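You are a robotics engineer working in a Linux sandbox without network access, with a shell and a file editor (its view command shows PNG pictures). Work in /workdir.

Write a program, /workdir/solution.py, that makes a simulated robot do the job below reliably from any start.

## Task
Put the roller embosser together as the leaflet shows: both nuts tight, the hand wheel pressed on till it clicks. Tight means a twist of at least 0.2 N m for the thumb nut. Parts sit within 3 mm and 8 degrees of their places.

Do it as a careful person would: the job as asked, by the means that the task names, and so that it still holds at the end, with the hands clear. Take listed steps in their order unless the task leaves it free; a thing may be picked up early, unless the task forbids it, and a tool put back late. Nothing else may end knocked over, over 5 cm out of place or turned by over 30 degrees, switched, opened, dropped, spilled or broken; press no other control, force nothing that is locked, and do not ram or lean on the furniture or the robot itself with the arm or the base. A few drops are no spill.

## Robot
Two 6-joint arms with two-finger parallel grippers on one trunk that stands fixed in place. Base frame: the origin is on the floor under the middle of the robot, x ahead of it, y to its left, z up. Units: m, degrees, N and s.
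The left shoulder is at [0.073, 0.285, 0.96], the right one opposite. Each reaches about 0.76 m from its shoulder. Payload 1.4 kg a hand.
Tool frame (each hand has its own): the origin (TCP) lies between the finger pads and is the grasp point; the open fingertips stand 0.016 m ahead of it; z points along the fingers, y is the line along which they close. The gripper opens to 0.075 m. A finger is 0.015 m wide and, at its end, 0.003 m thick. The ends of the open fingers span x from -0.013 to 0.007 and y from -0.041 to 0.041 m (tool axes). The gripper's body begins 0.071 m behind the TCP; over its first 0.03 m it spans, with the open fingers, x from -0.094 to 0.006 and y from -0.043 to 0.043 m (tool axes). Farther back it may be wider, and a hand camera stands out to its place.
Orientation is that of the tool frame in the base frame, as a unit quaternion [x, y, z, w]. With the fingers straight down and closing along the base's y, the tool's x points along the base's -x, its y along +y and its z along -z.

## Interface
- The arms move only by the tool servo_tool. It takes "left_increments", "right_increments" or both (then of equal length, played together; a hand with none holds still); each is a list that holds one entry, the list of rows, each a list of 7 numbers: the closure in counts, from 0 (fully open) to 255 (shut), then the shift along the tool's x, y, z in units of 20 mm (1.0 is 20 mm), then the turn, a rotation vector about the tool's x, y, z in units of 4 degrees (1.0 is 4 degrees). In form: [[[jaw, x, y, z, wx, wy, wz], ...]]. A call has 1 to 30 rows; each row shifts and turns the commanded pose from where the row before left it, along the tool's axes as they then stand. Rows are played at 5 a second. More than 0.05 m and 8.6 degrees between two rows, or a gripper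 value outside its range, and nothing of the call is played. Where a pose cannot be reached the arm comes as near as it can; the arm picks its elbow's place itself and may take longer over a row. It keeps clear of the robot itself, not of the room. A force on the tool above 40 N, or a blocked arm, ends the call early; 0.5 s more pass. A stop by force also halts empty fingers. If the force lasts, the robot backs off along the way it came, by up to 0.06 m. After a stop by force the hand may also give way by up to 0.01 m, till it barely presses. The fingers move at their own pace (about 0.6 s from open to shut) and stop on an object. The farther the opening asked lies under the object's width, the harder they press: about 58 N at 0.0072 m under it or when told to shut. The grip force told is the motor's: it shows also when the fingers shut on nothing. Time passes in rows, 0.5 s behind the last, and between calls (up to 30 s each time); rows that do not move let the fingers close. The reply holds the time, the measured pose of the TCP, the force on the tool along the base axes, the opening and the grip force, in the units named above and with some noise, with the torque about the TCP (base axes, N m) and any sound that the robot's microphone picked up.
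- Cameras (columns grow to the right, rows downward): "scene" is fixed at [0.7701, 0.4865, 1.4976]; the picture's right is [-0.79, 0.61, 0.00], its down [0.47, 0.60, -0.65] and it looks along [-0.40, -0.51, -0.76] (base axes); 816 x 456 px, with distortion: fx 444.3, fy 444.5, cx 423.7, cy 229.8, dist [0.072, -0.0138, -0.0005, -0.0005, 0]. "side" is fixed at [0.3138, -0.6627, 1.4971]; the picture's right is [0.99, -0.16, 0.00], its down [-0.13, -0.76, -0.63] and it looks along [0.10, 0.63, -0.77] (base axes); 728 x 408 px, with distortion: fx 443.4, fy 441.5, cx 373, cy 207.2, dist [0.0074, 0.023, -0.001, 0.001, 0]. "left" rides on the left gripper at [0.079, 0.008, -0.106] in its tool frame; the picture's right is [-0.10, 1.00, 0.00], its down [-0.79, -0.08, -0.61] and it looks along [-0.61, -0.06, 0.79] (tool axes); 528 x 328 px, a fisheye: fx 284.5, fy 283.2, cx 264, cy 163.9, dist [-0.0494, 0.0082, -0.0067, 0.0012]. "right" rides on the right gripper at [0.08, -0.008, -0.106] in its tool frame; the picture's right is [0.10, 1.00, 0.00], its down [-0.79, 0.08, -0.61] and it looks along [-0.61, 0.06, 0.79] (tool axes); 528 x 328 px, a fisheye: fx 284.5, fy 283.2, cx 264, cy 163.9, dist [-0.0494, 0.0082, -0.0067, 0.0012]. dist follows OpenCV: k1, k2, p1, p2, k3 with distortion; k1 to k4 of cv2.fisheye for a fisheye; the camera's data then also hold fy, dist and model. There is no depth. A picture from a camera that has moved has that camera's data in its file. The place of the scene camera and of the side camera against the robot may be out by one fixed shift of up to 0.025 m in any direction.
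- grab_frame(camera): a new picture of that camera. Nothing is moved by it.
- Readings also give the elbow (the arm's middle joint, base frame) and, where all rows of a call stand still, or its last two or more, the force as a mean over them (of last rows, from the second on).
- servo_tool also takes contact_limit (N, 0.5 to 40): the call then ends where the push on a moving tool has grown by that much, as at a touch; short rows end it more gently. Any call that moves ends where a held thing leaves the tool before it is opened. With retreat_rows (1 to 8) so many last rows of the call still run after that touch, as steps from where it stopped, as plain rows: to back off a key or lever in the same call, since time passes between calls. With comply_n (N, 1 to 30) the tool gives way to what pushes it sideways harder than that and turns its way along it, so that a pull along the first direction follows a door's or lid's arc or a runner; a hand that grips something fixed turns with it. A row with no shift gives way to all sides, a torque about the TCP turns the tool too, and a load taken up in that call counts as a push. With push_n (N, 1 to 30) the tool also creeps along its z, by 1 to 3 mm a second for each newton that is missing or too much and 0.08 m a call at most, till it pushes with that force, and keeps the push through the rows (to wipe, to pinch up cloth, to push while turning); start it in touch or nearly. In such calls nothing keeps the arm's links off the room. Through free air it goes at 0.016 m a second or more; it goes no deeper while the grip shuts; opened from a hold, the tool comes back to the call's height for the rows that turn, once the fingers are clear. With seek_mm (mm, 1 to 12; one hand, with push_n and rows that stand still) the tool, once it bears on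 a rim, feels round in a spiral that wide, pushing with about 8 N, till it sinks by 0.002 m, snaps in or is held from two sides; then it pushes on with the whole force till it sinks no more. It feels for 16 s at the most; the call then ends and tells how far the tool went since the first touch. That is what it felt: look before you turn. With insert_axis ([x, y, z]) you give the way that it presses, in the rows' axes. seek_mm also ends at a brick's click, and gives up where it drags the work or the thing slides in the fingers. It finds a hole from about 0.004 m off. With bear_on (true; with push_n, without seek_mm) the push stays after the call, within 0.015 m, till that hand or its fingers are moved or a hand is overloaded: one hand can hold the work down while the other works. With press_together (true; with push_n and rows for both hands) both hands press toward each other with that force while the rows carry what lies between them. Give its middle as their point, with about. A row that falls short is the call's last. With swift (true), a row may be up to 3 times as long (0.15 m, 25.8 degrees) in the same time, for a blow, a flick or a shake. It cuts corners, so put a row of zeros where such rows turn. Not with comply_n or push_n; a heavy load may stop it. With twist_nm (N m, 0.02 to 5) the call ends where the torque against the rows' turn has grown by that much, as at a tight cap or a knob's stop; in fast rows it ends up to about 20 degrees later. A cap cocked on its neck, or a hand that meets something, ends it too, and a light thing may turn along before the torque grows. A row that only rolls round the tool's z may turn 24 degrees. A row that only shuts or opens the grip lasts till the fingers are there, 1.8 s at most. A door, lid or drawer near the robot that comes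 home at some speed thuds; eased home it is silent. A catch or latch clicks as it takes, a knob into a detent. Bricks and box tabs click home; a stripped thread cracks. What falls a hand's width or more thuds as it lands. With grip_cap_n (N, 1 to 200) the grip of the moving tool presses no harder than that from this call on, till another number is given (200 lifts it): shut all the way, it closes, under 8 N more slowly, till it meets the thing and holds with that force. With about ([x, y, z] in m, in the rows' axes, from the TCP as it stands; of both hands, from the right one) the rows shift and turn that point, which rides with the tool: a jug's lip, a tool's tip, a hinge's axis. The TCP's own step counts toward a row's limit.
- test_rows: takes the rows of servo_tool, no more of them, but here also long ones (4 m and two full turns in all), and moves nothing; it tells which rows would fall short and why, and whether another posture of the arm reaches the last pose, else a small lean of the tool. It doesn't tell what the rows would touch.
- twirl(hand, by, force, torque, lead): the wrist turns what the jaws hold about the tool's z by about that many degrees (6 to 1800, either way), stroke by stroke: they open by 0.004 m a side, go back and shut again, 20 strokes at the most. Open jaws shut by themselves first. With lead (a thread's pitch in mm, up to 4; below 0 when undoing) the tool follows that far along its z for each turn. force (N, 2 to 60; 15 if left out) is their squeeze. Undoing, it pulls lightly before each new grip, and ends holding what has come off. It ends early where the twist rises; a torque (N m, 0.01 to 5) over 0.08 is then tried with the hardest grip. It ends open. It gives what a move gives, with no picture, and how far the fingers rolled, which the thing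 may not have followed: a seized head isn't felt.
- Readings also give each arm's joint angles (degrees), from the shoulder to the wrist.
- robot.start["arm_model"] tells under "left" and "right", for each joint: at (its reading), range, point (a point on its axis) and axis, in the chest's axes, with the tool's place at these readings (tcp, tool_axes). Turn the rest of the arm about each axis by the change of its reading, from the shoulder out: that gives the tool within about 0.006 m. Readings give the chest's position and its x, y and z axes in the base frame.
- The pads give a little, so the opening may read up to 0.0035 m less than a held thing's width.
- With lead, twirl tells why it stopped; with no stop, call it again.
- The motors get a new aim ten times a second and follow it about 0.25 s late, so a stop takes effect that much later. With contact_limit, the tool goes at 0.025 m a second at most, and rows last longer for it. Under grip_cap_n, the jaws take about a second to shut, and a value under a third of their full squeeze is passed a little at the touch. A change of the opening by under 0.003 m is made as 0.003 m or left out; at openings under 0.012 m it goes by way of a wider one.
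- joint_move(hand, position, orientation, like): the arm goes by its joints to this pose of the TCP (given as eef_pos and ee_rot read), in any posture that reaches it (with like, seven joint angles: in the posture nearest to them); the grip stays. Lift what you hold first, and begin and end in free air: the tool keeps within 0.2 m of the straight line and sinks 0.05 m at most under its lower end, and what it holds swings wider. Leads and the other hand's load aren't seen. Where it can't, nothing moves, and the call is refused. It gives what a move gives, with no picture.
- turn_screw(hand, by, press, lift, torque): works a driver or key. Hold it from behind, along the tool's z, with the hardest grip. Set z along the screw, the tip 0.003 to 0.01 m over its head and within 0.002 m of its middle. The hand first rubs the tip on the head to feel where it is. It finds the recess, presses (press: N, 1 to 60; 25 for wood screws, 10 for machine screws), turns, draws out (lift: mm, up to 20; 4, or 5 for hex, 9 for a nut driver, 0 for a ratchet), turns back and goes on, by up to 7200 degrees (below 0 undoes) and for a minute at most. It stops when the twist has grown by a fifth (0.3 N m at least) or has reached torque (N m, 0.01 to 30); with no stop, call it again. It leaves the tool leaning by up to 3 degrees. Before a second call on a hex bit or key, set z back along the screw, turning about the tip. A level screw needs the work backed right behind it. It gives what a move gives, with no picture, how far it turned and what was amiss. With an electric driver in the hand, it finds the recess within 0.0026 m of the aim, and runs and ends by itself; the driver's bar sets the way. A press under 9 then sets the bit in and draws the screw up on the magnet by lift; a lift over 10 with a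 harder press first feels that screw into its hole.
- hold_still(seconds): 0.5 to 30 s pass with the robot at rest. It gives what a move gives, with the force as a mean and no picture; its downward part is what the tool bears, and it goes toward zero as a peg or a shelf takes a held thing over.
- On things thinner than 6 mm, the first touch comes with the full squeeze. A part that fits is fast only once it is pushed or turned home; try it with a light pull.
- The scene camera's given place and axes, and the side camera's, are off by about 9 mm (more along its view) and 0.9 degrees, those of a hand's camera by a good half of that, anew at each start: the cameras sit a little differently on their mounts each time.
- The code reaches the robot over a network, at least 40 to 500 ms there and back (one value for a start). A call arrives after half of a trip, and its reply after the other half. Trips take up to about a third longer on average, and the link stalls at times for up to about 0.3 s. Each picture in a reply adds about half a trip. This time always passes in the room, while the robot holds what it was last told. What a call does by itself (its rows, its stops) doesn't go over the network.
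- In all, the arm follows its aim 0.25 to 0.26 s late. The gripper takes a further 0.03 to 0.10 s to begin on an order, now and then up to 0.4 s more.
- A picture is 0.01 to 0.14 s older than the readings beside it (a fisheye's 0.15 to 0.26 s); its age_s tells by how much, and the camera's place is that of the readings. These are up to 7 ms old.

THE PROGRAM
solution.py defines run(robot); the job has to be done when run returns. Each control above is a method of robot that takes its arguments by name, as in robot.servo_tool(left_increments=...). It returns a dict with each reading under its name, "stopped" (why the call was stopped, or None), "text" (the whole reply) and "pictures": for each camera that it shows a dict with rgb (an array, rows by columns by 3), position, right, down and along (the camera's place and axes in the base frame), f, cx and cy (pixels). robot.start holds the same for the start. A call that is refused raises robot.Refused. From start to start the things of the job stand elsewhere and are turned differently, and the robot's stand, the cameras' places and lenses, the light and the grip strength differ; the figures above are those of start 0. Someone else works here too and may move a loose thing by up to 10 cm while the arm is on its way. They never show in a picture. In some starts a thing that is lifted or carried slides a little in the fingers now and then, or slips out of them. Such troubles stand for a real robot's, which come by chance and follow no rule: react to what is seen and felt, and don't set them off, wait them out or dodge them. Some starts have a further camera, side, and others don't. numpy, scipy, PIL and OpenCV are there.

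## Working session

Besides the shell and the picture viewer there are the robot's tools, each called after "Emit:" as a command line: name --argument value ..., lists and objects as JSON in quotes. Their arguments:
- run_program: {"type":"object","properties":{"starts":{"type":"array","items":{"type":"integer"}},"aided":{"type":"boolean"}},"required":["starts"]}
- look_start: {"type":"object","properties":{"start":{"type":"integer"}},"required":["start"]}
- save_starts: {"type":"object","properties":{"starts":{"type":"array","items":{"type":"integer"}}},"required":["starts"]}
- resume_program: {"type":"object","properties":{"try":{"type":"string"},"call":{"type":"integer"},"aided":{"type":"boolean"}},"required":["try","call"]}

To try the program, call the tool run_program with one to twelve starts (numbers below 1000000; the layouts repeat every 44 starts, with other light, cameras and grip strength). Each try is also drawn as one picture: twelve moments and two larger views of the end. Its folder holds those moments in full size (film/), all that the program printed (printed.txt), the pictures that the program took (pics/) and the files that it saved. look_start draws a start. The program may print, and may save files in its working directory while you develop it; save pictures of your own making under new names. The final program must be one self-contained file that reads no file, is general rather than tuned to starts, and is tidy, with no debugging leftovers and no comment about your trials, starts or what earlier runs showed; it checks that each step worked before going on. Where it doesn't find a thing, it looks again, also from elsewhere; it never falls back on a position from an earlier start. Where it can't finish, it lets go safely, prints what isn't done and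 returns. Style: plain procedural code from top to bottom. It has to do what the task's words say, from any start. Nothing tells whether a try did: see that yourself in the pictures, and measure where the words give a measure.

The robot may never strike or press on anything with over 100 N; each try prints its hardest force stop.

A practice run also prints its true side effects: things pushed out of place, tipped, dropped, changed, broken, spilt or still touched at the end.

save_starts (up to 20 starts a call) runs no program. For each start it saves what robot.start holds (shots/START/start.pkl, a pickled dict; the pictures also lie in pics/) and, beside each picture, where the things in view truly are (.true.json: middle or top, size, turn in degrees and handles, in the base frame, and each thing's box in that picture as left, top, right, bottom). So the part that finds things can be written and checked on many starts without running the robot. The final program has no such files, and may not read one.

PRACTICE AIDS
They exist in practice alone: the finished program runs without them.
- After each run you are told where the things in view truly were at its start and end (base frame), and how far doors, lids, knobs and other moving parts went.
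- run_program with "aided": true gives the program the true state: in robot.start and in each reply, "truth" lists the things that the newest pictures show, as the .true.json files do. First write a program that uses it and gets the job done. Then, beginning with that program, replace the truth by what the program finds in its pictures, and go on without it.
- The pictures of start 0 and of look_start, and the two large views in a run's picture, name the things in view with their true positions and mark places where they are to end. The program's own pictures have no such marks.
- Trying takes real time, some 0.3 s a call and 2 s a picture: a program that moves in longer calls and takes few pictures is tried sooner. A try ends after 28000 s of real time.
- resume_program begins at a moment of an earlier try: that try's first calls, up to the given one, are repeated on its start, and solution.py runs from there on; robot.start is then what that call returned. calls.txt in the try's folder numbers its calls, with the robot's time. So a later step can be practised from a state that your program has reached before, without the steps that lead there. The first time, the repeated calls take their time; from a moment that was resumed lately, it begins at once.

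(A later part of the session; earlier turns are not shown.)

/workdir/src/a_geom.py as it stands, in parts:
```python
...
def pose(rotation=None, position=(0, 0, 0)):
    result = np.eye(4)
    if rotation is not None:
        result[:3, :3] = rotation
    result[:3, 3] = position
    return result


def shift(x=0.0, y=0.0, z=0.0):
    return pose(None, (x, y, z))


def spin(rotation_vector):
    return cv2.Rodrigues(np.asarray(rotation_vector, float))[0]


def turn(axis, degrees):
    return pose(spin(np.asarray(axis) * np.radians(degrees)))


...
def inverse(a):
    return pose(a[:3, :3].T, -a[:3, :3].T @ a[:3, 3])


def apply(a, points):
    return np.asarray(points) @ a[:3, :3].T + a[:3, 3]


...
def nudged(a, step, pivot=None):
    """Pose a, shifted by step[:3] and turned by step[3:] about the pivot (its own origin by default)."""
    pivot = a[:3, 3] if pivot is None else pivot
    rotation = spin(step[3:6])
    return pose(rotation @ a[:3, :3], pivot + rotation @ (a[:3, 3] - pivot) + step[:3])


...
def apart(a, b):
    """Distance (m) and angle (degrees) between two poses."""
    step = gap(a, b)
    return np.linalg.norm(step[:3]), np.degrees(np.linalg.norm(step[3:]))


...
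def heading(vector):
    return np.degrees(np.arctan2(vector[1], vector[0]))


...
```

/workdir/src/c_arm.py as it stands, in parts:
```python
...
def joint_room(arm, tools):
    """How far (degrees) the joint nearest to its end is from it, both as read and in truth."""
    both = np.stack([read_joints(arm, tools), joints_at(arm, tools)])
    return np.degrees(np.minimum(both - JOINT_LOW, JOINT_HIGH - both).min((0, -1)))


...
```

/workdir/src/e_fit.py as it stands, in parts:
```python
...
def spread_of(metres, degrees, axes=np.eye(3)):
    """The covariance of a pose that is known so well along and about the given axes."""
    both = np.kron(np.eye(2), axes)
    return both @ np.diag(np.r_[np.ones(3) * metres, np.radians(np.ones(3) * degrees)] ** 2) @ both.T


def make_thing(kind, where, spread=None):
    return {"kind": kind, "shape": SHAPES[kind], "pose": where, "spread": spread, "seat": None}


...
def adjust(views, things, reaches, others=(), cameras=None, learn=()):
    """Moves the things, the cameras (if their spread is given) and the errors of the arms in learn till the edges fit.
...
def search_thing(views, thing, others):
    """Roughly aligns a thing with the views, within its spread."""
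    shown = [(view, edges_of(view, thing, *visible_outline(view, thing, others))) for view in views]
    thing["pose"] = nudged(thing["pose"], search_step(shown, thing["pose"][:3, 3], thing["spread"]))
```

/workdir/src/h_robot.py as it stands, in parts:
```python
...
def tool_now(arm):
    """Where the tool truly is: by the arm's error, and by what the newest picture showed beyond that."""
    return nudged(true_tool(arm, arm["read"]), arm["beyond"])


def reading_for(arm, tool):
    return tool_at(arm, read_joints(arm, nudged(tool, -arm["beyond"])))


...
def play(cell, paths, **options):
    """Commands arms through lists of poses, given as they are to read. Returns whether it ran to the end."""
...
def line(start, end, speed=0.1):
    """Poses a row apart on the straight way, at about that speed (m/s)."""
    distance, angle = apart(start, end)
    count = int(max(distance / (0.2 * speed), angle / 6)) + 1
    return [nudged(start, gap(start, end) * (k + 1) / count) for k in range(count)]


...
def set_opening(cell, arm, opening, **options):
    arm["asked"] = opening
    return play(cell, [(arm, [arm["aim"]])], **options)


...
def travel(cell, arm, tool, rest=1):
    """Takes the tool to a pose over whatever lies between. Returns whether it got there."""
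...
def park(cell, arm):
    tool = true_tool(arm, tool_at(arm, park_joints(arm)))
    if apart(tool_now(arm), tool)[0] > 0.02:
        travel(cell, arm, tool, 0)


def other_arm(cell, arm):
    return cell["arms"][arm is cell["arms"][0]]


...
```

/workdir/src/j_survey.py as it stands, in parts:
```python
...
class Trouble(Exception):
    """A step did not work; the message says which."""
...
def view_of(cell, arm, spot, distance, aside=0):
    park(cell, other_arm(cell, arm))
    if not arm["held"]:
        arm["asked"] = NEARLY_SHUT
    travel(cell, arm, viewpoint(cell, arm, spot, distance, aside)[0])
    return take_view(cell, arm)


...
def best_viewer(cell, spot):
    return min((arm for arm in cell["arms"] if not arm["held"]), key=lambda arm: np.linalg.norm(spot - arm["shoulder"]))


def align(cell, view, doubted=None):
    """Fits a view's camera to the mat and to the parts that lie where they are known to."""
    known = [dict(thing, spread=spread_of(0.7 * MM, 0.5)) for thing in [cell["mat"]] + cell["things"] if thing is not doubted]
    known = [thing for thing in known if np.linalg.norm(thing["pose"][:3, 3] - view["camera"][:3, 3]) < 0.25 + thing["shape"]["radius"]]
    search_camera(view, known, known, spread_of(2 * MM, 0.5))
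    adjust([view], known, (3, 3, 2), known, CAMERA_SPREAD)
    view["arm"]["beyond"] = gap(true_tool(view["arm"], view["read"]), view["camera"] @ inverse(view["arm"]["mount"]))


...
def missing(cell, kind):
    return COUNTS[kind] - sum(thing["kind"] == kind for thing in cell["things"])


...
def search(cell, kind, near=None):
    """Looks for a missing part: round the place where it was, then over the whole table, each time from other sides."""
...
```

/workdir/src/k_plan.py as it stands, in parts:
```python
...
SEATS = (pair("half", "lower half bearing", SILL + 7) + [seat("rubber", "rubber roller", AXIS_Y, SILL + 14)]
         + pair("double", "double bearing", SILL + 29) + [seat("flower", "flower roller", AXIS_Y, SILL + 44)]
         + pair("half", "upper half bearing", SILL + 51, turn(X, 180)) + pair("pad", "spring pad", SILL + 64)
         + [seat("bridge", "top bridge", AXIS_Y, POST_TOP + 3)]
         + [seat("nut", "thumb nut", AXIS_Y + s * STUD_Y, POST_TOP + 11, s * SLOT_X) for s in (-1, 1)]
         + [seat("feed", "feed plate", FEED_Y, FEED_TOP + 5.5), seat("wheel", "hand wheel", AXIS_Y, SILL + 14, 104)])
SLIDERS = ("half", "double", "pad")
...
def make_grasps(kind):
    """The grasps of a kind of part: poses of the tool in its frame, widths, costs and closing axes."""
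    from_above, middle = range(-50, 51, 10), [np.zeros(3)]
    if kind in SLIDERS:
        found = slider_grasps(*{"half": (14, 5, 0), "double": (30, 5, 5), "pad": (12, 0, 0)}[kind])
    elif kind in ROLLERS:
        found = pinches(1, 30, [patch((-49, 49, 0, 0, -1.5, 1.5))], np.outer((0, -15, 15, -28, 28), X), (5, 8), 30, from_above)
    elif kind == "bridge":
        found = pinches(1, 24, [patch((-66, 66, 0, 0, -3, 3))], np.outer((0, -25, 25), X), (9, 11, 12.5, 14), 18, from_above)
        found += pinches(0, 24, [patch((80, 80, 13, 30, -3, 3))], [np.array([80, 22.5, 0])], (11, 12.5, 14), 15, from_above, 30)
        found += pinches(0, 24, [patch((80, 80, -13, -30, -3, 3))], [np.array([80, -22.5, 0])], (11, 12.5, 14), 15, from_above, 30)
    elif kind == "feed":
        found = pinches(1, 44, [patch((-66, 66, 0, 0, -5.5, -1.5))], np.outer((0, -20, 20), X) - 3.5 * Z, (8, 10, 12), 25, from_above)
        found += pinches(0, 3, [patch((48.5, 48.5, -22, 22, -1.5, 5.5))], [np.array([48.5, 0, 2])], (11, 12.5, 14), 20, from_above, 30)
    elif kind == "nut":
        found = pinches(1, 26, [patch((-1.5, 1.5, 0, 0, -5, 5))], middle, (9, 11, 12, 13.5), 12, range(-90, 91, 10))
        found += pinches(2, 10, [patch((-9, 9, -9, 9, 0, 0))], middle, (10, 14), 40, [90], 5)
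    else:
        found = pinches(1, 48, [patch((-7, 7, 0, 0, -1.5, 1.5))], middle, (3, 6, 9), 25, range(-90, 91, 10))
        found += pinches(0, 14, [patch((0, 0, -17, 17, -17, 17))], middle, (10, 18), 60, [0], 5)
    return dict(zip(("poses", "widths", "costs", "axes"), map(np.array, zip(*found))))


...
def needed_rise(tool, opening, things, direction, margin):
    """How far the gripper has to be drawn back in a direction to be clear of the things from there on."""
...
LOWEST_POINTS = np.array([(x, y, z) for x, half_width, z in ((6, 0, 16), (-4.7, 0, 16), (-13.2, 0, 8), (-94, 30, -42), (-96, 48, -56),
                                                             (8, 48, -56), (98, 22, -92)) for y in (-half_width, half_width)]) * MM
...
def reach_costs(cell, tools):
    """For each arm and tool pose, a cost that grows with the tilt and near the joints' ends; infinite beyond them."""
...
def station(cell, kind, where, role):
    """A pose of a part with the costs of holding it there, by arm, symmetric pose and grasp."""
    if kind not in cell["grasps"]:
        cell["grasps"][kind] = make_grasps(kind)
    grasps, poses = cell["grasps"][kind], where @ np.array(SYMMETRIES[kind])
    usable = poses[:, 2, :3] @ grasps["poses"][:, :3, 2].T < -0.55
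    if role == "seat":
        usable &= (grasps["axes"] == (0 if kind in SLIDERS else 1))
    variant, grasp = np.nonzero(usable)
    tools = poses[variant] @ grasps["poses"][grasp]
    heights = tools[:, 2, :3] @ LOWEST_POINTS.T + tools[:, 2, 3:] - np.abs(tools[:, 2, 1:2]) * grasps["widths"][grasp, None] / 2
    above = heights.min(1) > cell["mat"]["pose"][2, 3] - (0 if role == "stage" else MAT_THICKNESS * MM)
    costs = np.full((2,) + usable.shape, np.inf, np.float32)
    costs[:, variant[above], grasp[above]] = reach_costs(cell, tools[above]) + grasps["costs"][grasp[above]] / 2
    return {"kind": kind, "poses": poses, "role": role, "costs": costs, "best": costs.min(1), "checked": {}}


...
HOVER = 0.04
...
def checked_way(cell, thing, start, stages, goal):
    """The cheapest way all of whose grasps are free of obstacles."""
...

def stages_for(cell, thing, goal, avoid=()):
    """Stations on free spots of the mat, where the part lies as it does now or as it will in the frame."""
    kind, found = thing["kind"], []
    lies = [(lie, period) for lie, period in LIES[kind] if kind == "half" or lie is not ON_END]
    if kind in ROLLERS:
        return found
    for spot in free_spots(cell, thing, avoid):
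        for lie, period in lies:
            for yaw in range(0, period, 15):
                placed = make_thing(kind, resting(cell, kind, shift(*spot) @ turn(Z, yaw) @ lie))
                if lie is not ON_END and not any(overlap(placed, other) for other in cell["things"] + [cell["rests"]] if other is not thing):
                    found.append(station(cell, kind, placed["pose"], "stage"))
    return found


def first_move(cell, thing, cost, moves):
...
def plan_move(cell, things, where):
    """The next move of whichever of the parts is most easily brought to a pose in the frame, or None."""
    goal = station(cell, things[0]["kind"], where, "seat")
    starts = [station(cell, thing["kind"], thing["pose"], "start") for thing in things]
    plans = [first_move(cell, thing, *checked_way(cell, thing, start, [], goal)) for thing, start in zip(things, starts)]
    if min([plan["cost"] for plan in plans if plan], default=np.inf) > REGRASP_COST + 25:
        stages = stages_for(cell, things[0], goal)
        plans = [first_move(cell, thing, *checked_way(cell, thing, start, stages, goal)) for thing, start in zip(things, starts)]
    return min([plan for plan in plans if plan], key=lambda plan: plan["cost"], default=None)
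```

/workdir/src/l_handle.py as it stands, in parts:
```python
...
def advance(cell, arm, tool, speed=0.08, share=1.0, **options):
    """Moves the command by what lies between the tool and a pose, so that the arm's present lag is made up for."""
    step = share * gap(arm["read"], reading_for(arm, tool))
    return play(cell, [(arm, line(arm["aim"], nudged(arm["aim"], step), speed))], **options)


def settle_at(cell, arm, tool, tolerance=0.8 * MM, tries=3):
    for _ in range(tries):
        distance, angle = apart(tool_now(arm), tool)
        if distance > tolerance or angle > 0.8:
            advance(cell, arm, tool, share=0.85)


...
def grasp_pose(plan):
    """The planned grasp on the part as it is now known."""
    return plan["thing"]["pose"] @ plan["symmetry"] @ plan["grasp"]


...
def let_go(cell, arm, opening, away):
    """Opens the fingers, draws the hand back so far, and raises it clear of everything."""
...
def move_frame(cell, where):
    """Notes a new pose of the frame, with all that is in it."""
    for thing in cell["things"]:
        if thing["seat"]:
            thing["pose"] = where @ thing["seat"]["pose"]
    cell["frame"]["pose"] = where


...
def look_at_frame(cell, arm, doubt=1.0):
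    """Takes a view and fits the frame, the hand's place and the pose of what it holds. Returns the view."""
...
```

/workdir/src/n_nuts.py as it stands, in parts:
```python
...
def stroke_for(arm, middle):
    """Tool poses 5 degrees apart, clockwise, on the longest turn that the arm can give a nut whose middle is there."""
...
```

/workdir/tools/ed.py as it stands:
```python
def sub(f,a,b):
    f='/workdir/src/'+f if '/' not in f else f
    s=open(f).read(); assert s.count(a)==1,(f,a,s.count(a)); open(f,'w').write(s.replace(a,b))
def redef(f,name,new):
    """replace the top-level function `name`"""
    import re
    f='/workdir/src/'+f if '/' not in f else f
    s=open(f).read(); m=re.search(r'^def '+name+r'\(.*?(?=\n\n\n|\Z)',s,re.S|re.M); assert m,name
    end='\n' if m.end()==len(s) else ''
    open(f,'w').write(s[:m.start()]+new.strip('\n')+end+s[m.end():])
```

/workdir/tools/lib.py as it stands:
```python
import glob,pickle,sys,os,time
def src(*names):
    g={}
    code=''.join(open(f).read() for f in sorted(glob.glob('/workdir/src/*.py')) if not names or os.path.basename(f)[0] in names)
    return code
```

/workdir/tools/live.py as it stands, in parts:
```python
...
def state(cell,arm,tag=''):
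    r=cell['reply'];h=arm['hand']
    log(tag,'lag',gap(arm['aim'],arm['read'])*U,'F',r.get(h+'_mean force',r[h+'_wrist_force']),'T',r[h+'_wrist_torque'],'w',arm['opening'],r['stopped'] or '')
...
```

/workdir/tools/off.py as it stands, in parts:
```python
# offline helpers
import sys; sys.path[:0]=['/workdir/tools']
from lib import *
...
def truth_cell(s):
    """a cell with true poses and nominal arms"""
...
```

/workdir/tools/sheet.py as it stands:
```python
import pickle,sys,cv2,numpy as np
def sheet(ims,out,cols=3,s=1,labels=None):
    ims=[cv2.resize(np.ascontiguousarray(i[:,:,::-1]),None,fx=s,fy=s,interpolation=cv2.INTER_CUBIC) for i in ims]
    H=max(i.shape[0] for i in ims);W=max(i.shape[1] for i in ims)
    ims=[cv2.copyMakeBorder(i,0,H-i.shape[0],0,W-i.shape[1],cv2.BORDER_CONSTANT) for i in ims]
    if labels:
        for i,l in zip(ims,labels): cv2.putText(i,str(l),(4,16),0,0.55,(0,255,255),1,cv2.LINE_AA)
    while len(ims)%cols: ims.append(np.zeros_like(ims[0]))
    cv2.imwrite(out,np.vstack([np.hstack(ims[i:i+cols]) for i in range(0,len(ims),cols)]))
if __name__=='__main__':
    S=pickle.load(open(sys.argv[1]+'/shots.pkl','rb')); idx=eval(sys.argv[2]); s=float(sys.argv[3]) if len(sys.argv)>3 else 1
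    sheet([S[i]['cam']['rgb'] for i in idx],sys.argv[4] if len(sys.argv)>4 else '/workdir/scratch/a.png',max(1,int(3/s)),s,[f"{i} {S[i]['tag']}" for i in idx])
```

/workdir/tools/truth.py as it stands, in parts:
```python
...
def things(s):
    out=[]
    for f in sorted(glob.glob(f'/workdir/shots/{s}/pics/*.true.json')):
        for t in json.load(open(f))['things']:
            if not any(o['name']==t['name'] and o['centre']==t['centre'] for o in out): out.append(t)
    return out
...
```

View /workdir/runs/026_start32/168_pre.jpg

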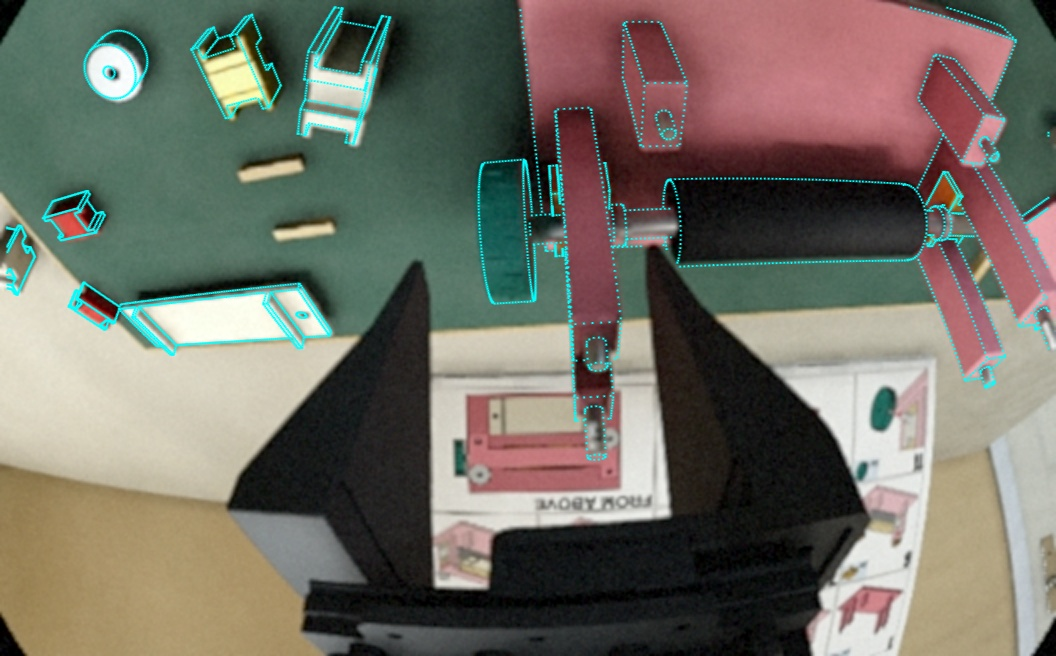

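View /workdir/scratch/wheel.png

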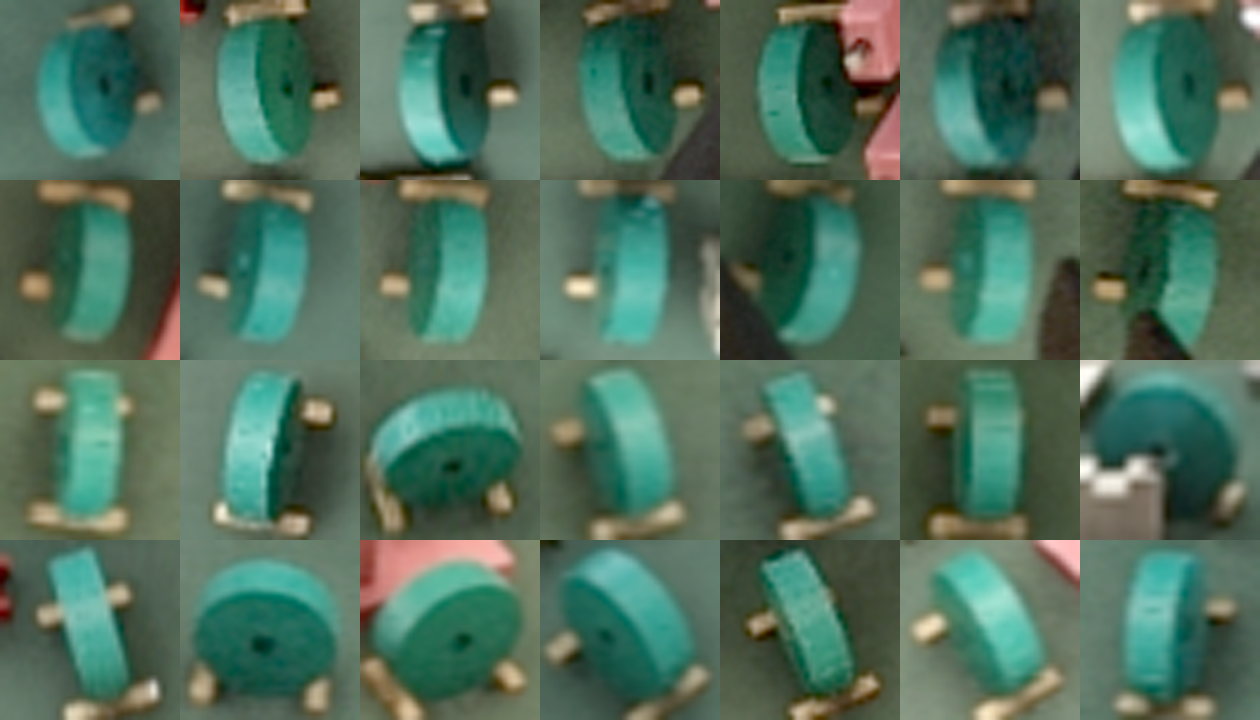

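```bash
cd /workdir; export OMP_NUM_THREADS=1 OPENBLAS_NUM_THREADS=1; cat > src/m_frame.py <<'E'


# ---------------------------------------------------------------- sliding the frame to where both hands reach it

WORK_SPOT, WORK_YAW = np.array([0.34, 0.0]), 135
BASE_HALF = np.array([94, 62.5]) * MM
SMALL = SLIDERS + ("nut",)


def working_place(cell):
    """The pose for the frame: near the robot, with room to turn there, and with its back to the right arm."""
    on_mat = GRID[::2, ::2].reshape(-1, 3)
    spots = apply(cell["mat"]["pose"], on_mat[(np.abs(on_mat[:, 0] + 0.04) < 0.061) & (np.abs(on_mat[:, 1]) < 0.13)])
    costs = (np.linalg.norm(spots[:, :2] - WORK_SPOT, axis=1) / 0.1) ** 2
    for thing in cell["things"] + [cell["rests"]]:
        if thing is not cell["frame"]:
            points = apply(thing["pose"], thing["shape"]["points"][::6])
            room = np.linalg.norm(spots[:, None, :2] - points[:, :2], axis=2).min(1) - np.linalg.norm(BASE_HALF)
            costs += np.minimum((np.maximum(0.05 - room, 0) / 0.025) ** 4, 0.7 if thing["kind"] in SMALL else np.inf)
    return shift(*spots[costs.argmin()]) @ turn(Z, WORK_YAW)


def frame_path(start, end):
    """Poses of the frame while it first slides and then turns."""
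    step = gap(start, end) * (1, 1, 0, 0, 0, 1)
    slides, turns = int(np.linalg.norm(step[:3]) / 0.009), int(np.degrees(abs(step[5])) / 4.5)
    shares = [(k / slides, 0) for k in range(slides)] + [(1, k / turns) for k in range(turns)] + [(1, 1)]
    return np.array([nudged(start, step * np.repeat(share, 3)) for share in shares])


def in_the_way(thing, path):
    points = apply(thing["pose"], thing["shape"]["points"][::6])
    gaps = [np.linalg.norm(np.maximum(np.abs(apply(inverse(one), points)[:, :2]) - BASE_HALF, 0), axis=1).min() for one in path]
    return min(gaps) < min(0.02, gaps[0] - 0.003) or gaps[-1] < 0.025


def post_grasps():
    """Grasps on the frame's tall posts, with their widths, whose open fingers are clear of the frame."""
    found, frame = [], [make_thing("frame", np.eye(4))]
    for x in (-SLOT_X, SLOT_X):
        for axis, width, y in ((0, 12, AXIS_Y - STUD_Y), (0, 12, AXIS_Y + STUD_Y), (1, 60, AXIS_Y)):
            for tilt in range(-40, 41, 10):
                for closing in np.outer((1, -1), np.eye(3)[axis]):
                    along = -spin(np.radians(tilt) * closing) @ Z
                    tool = pose(np.transpose([np.cross(closing, along), closing, along]), np.array([x, y, 74]) * MM) @ shift(4 * MM)
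                    opening = min((width + 22) * MM, 0.075)
                    if apply(tool, LOWEST_POINTS)[:, 2].min() > 0.052 and needed_rise(tool, opening, frame, -along, 4 * MM) <= 0:
                        found.append((tool, width * MM, opening))
    return found


def plan_drag(cell, path):
    """The arm and grasp that take the frame farthest along its path, and the part of the path that they manage."""
    grasps, choices = post_grasps(), []
    tools = path @ np.array([grasp for grasp, _, _ in grasps])[:, None]
    all_costs = reach_costs(cell, tools.reshape(-1, 4, 4)).reshape(2, len(grasps), -1)
    for arm, arm_costs in zip(cell["arms"], all_costs):
        for grasp, costs in zip(grasps, arm_costs):
            count = np.argmax(np.r_[costs > 22, True])
            if count:
                choices.append((count - 0.1 * costs[:count].max() - 0.1 * costs[0], count, arm, grasp))
    best = None
    for mark, count, arm, (grasp, width, opening) in sorted(choices, key=lambda choice: -choice[0]):
        if best and mark <= best["mark"]:
            break
        free = next((k for k in range(0, count, 3) if needed_rise(path[k] @ grasp, opening, [STAND, cell["leaflet"]], Z, 0.022) > 0), count + 2) - 2
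        if free > 1 and (not best or mark - count + free > best["mark"]):
            best = {"mark": mark - count + free, "path": path[:free], "thing": cell["frame"], "arm": arm, "grasp": grasp,
                    "width": width, "opening": opening, "symmetry": np.eye(4)}
    return best


def drag(cell, plan):
    """Takes the frame by a post, slides it along the planned path and lets it go."""
    arm, frame = plan["arm"], cell["frame"]
    settle_at(cell, arm, grasp_pose(plan) @ shift(z=-HOVER), 2 * MM, 1)
    advance(cell, arm, grasp_pose(plan))
    set_opening(cell, arm, 0.0)
    if abs(arm["opening"] - plan["width"] + MM) < 4 * MM:
        in_hand, sag = inverse(tool_now(arm)) @ frame["pose"], gap(arm["read"], arm["aim"])
        tools = [one @ inverse(in_hand) for one in frame_path(frame["pose"], plan["path"][-1])]
        way = [nudged(reading_for(arm, tool), sag) for tool in tools]
        play(cell, [(arm, [step for a, b in zip([arm["aim"]] + way, way) for step in line(a, b)] + way[-1:])])
        log('dragged', gap(tool_now(arm), tools[-1]) * U); state(cell, arm)
        behind = gap(tool_now(arm), tools[-1]) * (0.8, 0.8, 0, 0, 0, 0.8)
        play(cell, [(arm, line(arm["aim"], nudged(arm["aim"], behind), 0.04))])
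        log('dragged', gap(tool_now(arm), tools[-1]) * U); state(cell, arm)
        play(cell, [(arm, line(arm["aim"], nudged(arm["read"], sag), 0.06))])
        log('relaxed', gap(tool_now(arm), tools[-1]) * U); state(cell, arm)
        step = gap(frame["pose"], tool_now(arm) @ in_hand)
        move_frame(cell, shift(*step[:2]) @ pose(spin(heading((tool_now(arm) @ in_hand)[:3, 0]) * np.pi / 180 * Z), frame["pose"][:3, 3]))
    let_go(cell, arm, plan["opening"], -0.05 * tool_now(arm)[:3, 2])


def fit_frame(cell, view, doubt):
    """Fits the frame, which may be so far (m) from where it was. Returns whether the view bears it out."""
    guess = make_thing("frame", cell["frame"]["pose"], spread_of((doubt, doubt, 0.01 * MM), (0.01, 0.01, 500 * doubt)))
    others = [thing for thing in cell["things"] if thing is not cell["frame"]]
    search_thing([view], guess, others)
    adjust([view], [guess], (5, 4, 3, 3, 2, 2), others)
    log('fit_frame %.2f' % guess['support'], gap(cell['frame']['pose'], guess['pose']) * U)
    if guess["support"] > LEAST_SUPPORT["frame"]:
        move_frame(cell, guess["pose"])
    return guess["support"] > LEAST_SUPPORT["frame"]


def find_frame(cell):
    """Looks at the frame, and searches for it if it isn't there."""
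    frame = cell["frame"]
    spot = apply(frame["pose"], 0.04 * Z)
    view = view_of(cell, best_viewer(cell, spot), spot, 0.25)
    align(cell, view, frame)
    if not fit_frame(cell, view, 0.008):
        built = [thing for thing in cell["things"] if thing is frame or thing["seat"]]
        cell["things"] = [thing for thing in cell["things"] if not (thing is frame or thing["seat"])]
        search(cell, "frame", frame["pose"][:3, 3])
        if missing(cell, "frame"):
            raise Trouble("the frame was not found")
        found = cell["things"].pop()
        cell["things"] += built
        move_frame(cell, found["pose"])


def bring_frame(cell):
    """Slides and turns the frame to its working place, first laying aside what is in its way."""
    goal, frame = working_place(cell), cell["frame"]
    for _ in range(8):
        distance, angle = apart(frame["pose"], goal)
        if distance < 0.022 and angle < 10:
            return
        path = frame_path(frame["pose"], goal)
        ghosts = [make_thing("frame", one) for one in path[::-6]]
        for thing in [thing for thing in cell["things"] if thing["kind"] in SMALL and not thing["seat"] and in_the_way(thing, path)]:
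            lay_aside(cell, thing, ghosts)
        plan = plan_drag(cell, path)
        if not plan:
            return
        log('DRAG', plan['arm']['hand'], len(plan['path']), len(path), plan['width'])
        arm = plan["arm"]
        park(cell, other_arm(cell, arm))
        arm["asked"] = plan["opening"]
        travel(cell, arm, grasp_pose(plan) @ shift(z=-0.06))
        before = frame["pose"]
        look_at_frame(cell, arm)
        if frame["support"] > LEAST_SUPPORT["frame"]:
            drag(cell, plan)
        else:
            move_frame(cell, before)
        find_frame(cell)
E
python - <<'E'
import sys; sys.path[:0]=['/workdir/tools']
from ed import *
sub('k_plan.py','''        usable &= (grasps["axes"] == (0 if kind in SLIDERS else 1))''','''        usable &= (grasps["axes"] == (0 if kind in SLIDERS + ("feed",) else 1))''')
sub('k_plan.py','''np.array([48.5, 0, 2])], (11, 12.5, 14), 20, from_above, 30)''','''np.array([48.5, 0, 2])], (11, 12.5, 14), 20, from_above)''')
sub('k_plan.py','def stages_for(cell, thing, goal, avoid=()):','def stages_for(cell, thing, avoid=()):')
sub('k_plan.py','stages_for(cell, things[0], goal)','stages_for(cell, things[0])')
sub('j_survey.py','''for thing in [cell["mat"]] + cell["things"] if thing is not doubted]''','''for thing in [cell["mat"]] + cell["things"]
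             if thing is not doubted and not (thing["seat"] and doubted is cell["frame"])]''')
open('/workdir/src/k_plan.py','a').write('''

def plan_aside(cell, thing, avoid):
    """A move of a part to a free spot that is clear of the things to be avoided, or None."""
    start = station(cell, thing["kind"], thing["pose"], "start")
    stages = sorted(stages_for(cell, thing, avoid), key=lambda stage: (stage["best"] + start["best"]).min())
    plans = [first_move(cell, thing, *checked_way(cell, thing, start, [], stage)) for stage in stages[:12]]
    return min([plan for plan in plans if plan], key=lambda plan: plan["cost"], default=None)
''')
E
cat > scratch/p3.py <<'E'
import sys; sys.path[:0]=['/workdir/tools']
from off import *
def clamp(tilt,ty,tz,side=-1,flare=-1):
    z=np.array([0,side*np.sin(np.radians(tilt)),-np.cos(np.radians(tilt))]);y=flare*X;R=np.c_[np.cross(y,z),y,z]
    return pose(R,np.array([92,ty,tz])*MM-.016*z)
C=[clamp(30,31,42),clamp(40,29,42)]
for s in map(int,sys.argv[1:]):
    cell=truth_cell(s);F=cell['frame'];t0=time.time()
    goal=working_place(cell);o=f"{s} {(goal[:2,3]*1000).round()} "
    for _ in range(5):
        path=frame_path(F['pose'],goal)
        if len(path)<3: break
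        for t in [t for t in cell['things'] if t['kind'] in SMALL and in_the_way(t,path)]:
            p=plan_aside(cell,t,[make_thing('frame',x) for x in path[::-6]])
            o+=f"aside {t['kind']} "+(f"{p['cost']:.0f} " if p else 'NONE ')
            if p: t['pose']=p['end']
        p=plan_drag(cell,path)
        if not p: o+='NODRAG ';break
        o+=f"{p['arm']['hand'][0]}{len(p['path'])}/{len(path)} ";F['pose']=p['path'][-1]
    o+=f'{time.time()-t0:.0f}s |';t0=time.time()
    for S in SEATS:
        t1=time.time();L=[t for t in cell['things'] if t['kind']==S['kind'] and not t['seat']]
        p=plan_move(cell,L,F['pose']@S['pose']);t=p['thing'] if p else L[0]
        o+=f" {S['kind'][:2]}"+(f"{p['arm']['hand'][0].upper()}{p['cost']:.0f}"+'*'*(p['moves']-1) if p else 'NONE')+(f'({time.time()-t1:.0f}s)' if time.time()-t1>4 else '')
        t['pose']=F['pose']@S['pose'];t['seat']=S
    o+=' | strokes '+str([max(len(stroke_for(a,(F['pose']@S['pose'])[:3,3])) for a in cell['arms'])*5-5 for S in SEATS[11:13]])
    o+=' clamp %.0f'%max(joint_room(a,F['pose']@c) for a in cell['arms'] for c in C)
    print(o,f'{time.time()-t0:.0f}s',flush=True)
E
(timeout 560 python scratch/p3.py $(seq 0 2 43) > scratch/p3a.txt 2>&1 &  timeout 560 python scratch/p3.py $(seq 1 2 43) > scratch/p3b.txt 2>&1; wait); sort -n scratch/p3a.txt scratch/p3b.txt
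```

```text
0 [400. -20.] r24/24 0s | haR19 haR14 ruL20 doR5 doNONE flL14 haR10 haR10 paR9 paR9 brNONE nuR12 nuR11 feNONE whR15 | strokes [180, 180] clamp 29 6s
1 [441.  40.] l19/19 0s | haR18 haR23 ruL20 doR22 doNONE flL13 haR12 haR12 paR13 paR14 brL32 nuR19 nuNONE feNONE whR16 | strokes [135, 180] clamp 38 8s
2 [368. -12.] aside double 5 r44/44 1s | haR17 haR13 ruL20 doR5 doR5 flL12 haR10 haR11 paR9 paR13 brL8 nuR10 nuR14 feNONE whR15 | strokes [180, 180] clamp 30 7s
3 [450. -60.] r7/7 0s | haR18 haR83* ruL21 doR6 doR72* flL17 haR12 haR10 paR10 paR8 brNONE nuR13 nuR10 feNONE whR16 | strokes [180, 180] clamp 21 6s
4 [350.  72.] aside double 4 l29/29 1s | haR19 haR98* ruL20 doR5 doL7 flL12 haR10 haR13 paR7 paR11 brL13 nuR12 nuR11 feNONE whNONE(9s) | strokes [180, 180] clamp 42 16s
5 [350.  32.] aside half 7 l48/48 1s | haR17 haR13 ruL20 doR5 doL8 flL12 haR10 haR10 paR8 paR9 brL24 nuR11 nuR13 feNONE whNONE(10s) | strokes [180, 180] clamp 37 17s
6 [350.  13.] aside double 12 r41/41 1s | haR19 haR14 ruL15 doR7 doNONE flL12 haR10 haR11 paR7 paR7 brL11 nuR10 nuR12 feNONE whNONE(10s) | strokes [180, 180] clamp 34 15s
7 [353.  37.] l37/37 0s | haR18 haR14 ruL20 doR5 doL21 flL18 haR10 haR11 paR8 paR11 brL10 nuR11 nuR10 feNONE whNONE(10s) | strokes [180, 180] clamp 38 18s
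8 [350. -62.] r31/31 0s | haR17 haR12 ruL21 doR5 doR11 flL14 haR11 haR10 paR12 paR20 brL14 nuR10 nuR10 feNONE whR17 | strokes [180, 180] clamp 20 9s
9 [415.   0.] r24/24 0s | haR16 haNONE ruL20 doR6 doR7 flL19 haR11 haR10 paR9 paR8 brNONE nuR13 nuR10 feNONE whR15 | strokes [180, 180] clamp 33 7s
10 [438.  44.] aside half 15 l37/37 1s | haR18 haR22 ruL20 doL71* doR82* flL18 haR13 haR12 paR12 paR12 brL29 nuR18 nuR28 feNONE whR18 | strokes [135, 180] clamp 39 12s
11 [406.  38.] r15/15 0s | haR16 haR14 ruL20 doR8 doL8 flL12 haR11 haR12 paR9 paR69* brL9 nuR14 nuR13 feNONE whR15 | strokes [165, 180] clamp 40 9s
12 [450.  52.] aside double 5 l41/49 l9/9 1s | haR23 haR24 ruL20 doR10 doR9 flL13 haR15 haR16 paR15 paR15 brL34 nuR22 nuR26 feNONE whR17 | strokes [115, 180] clamp 40 8s
13 [348. -56.] r15/15 0s | haR18 haR13 ruL21 doR8 doR10 flL18 haR11 haR10 paR7 paR11 brL19 nuR10 nuR10 feNONE whR17 | strokes [180, 180] clamp 22 8s
14 [413. 108.] l21/21 0s | haL19 haR26 ruL15 doL8 doNONE flL12 haL13 haR67* paR13 paR16 brL11 nuR20 nuR17 feNONE whR35 | strokes [180, 180] clamp 40 9s
15 [350.  72.] r9/9 0s | haR16 haR13 ruL20 doR7 doNONE flL12 haR10 haR13 paR7 paR10 brL104* nuR12 nuR11 feNONE whNONE(9s) | strokes [180, 180] clamp 42 17s
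16 [362.  30.] l3/3 0s | haR17 haR81* ruL20 doR6 doL21 flL12 haR11 haR68* paR8 paR9 brL10 nuR11 nuR11 feNONE whR19 | strokes [180, 180] clamp 37 15s
17 [341.   6.] aside double 6 l42/42 1s | haR17 haR14 ruL20 doR5 doR5 flL12 haR11 haR16 paR8 paR9 brL9 nuR10 nuR10 feNONE whNONE(12s) | strokes [180, 180] clamp 32 18s
18 [306.  53.] aside half 7 l39/39 1s | haR17 haR20 ruL14 doR5 doL8 flL12 haR10 haR11 paR7 paR9 brL7 nuR10 nuR10 feNONE whNONE(10s) | strokes [180, 180] clamp 33 15s
19 [346.  80.] l15/15 0s | haR17 haR17 ruL20 doR8 doR57* flL12 haR11 haR65* paR65* paR82* brL7 nuL12 nuR11 feNONE whNONE(10s) | strokes [180, 180] clamp 42 23s
20 [344.   4.] r16/16 0s | haR19 haNONE ruL21 doR6 doNONE flL13 haR11 haR17 paR7 paR17 brL7 nuR10 nuR10 feNONE whNONE(11s) | strokes [180, 180] clamp 32 22s
21 [322.  80.] l31/31 0s | haR19 haR82* ruL20 doR5 doL9 flL12 haR11 haR67* paR7 paR86* brL12 nuR12(4s) nuR18 feNONE whNONE(10s) | strokes [180, 180] clamp 37 27s
22 [300.  82.] aside half 8 l30/30 1s | haR17 haNONE ruL19 doL8 doNONE flL12 haR10 haNONE paR10 paR80* brL7 nuR11 nuR10 feNONE whNONE(9s) | strokes [180, 180] clamp 33 19s
23 [350.  72.] l34/34 0s | haR18 haR15 ruL20 doR10 doL74* flL12 haR10 haR13 paR7 paR10 brL11 nuR14 nuR22 feNONE whNONE(10s) | strokes [180, 180] clamp 42 21s
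24 [352. -57.] aside double 8 l18/18 1s | haR17 haNONE ruL21 doR5 doR9 flL14 haR11 haR10 paR8 paR9 brL10 nuR10 nuR10 feNONE whR17 | strokes [180, 180] clamp 21 7s
25 [362.   4.] l38/38 0s | haR19 haR14 ruL20 doR70*(11s) doNONE(7s) flL13 haR11 haR24 paR7 paR12 brL7 nuR10 nuR10 feNONE whR16 | strokes [180, 180] clamp 33 25s
26 [342.  74.] r11/11 0s | haR17 haR99* ruL16 doR6 doR61* flL12 haR10 haR13 paR7 paR10 brL12 nuR12 nuR14 feNONE whNONE(9s) | strokes [180, 180] clamp 41 20s
27 [290.  38.] r10/10 0s | haR18 haR14 ruL20 doR5 doR69* flL12 haR10 haR11 paR7 paR19 brL8 nuR10 nuR10 feNONE whNONE(11s) | strokes [180, 180] clamp 29 24s
28 [450. -62.] r33/33 0s | haR17 haR13 ruL37 doR93* doNONE flL17 haR12 haR10 paR11 paR8 brNONE nuR22 nuR30 feNONE whR16 | strokes [180, 180] clamp 20 11s
29 [420.  79.] l24/24 0s | haR17 haNONE ruL20 doR7 doR36 flL12 haR15 haR16 paR15 paR16 brL25 nuR22 nuR23 feNONE whR18 | strokes [155, 180] clamp 41 9s
30 [344.  44.] l29/29 0s | haR18 haR31 ruL20 doR7 doR67* flL18 haR10 haR11 paR9 paR9 brL12 nuR11 nuR10 feNONE whNONE(10s) | strokes [180, 180] clamp 38 20s
31 [435.   5.] aside double 9 l25/25 18s | haR19 haR14 ruL17 doR7 doL7 flL19 haR12 haR12 paR11 paNONE brL107* nuR16 nuR12 feNONE whR15 | strokes [160, 180] clamp 34 7s
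32 [346. 130.] aside double 5 l34/34 2s | haR75* haR76* ruL20 doR7 doL7 flL12 haR13 haR67* paR9 paR16 brL9 nuL10 nuR14 feNONE whNONE(11s) | strokes [180, 180] clamp 33 24s
33 [335.   9.] l25/25 0s | haR16 haR93* ruL20 doR10 doNONE flL12 haR10 haR11 paR7 paR17 brL102* nuR10 nuR11 feNONE whNONE(11s) | strokes [180, 180] clamp 33 21s
34 [392.  -3.] aside double 15 r41/41 2s | haR19 haR14 ruL20 doR7 doL8 flL18 haR10 haR10 paR8 paR13 brL8 nuR12 nuR12 feNONE whR15 | strokes [180, 180] clamp 32 8s
35 [403.  45.] l42/42 0s | haR17 haR22 ruL20 doR14 doR31 flL18 haR12 haR12 paR11 paR15 brNONE nuR13 nuR13 feNONE whR15 | strokes [165, 180] clamp 41 7s
36 [356. 121.] l33/33 0s | haR16 haR29 ruL14 doR7 doL15 flL12 haR12 haL13 paR9 paR65* brL9 nuR14 nuR20 feNONE whNONE(10s) | strokes [180, 180] clamp 36 22s
37 [409.  89.] l24/24 0s | haR17 haR25 ruL20 doR8 doR13 flL12 haR13 haR16 paR15 paR17 brL20 nuR18 nuR31 feNONE whR19 | strokes [180, 180] clamp 42 6s
38 [332. -12.] l39/39 0s | haR17 haR14 ruL21 doR7 doL9 flL13 haR10 haR11 paR8 paR74* brL8 nuR10 nuR10 feNONE whNONE(11s) | strokes [180, 180] clamp 29 19s
39 [450.  72.] aside double 8 l32/32 1s | haR27 haR98* ruL20 doL22 doNONE flL13 haR15 haR16 paR14 paR14 brNONE nuR27 nuR16 feNONE whR18 | strokes [125, 180] clamp 38 7s
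40 [336.  77.] l38/38 0s | haR17 haR13 ruL20 doR5 doL72* flL12 haR10 haR13 paR8 paR11 brL8 nuR12 nuR13 feNONE whNONE(9s) | strokes [180, 180] clamp 40 18s
41 [340.  80.] r9/9 0s | haR18 haNONE ruL20 doR7 doL7 flL12 haR11 haNONE paR8 paR12 brL11 nuR12 nuR11 feNONE whNONE(11s) | strokes [180, 180] clamp 41 19s
42 [324.  30.] l51/51 0s | haR19 haR18 ruL20 doR5 doNONE flL12 haR10 haR11 paR9 paNONE brL11 nuR10 nuR15 feNONE whNONE(11s) | strokes [180, 180] clamp 35 22s
43 [350. -20.] r16/16 0s | haR19 haR14 ruL20 doR6 doR95* flL13 haR10 haR11 paR7 paR8 brL10 nuR10 nuR10 feNONE whR22 | strokes [180, 180] clamp 28 10s
```

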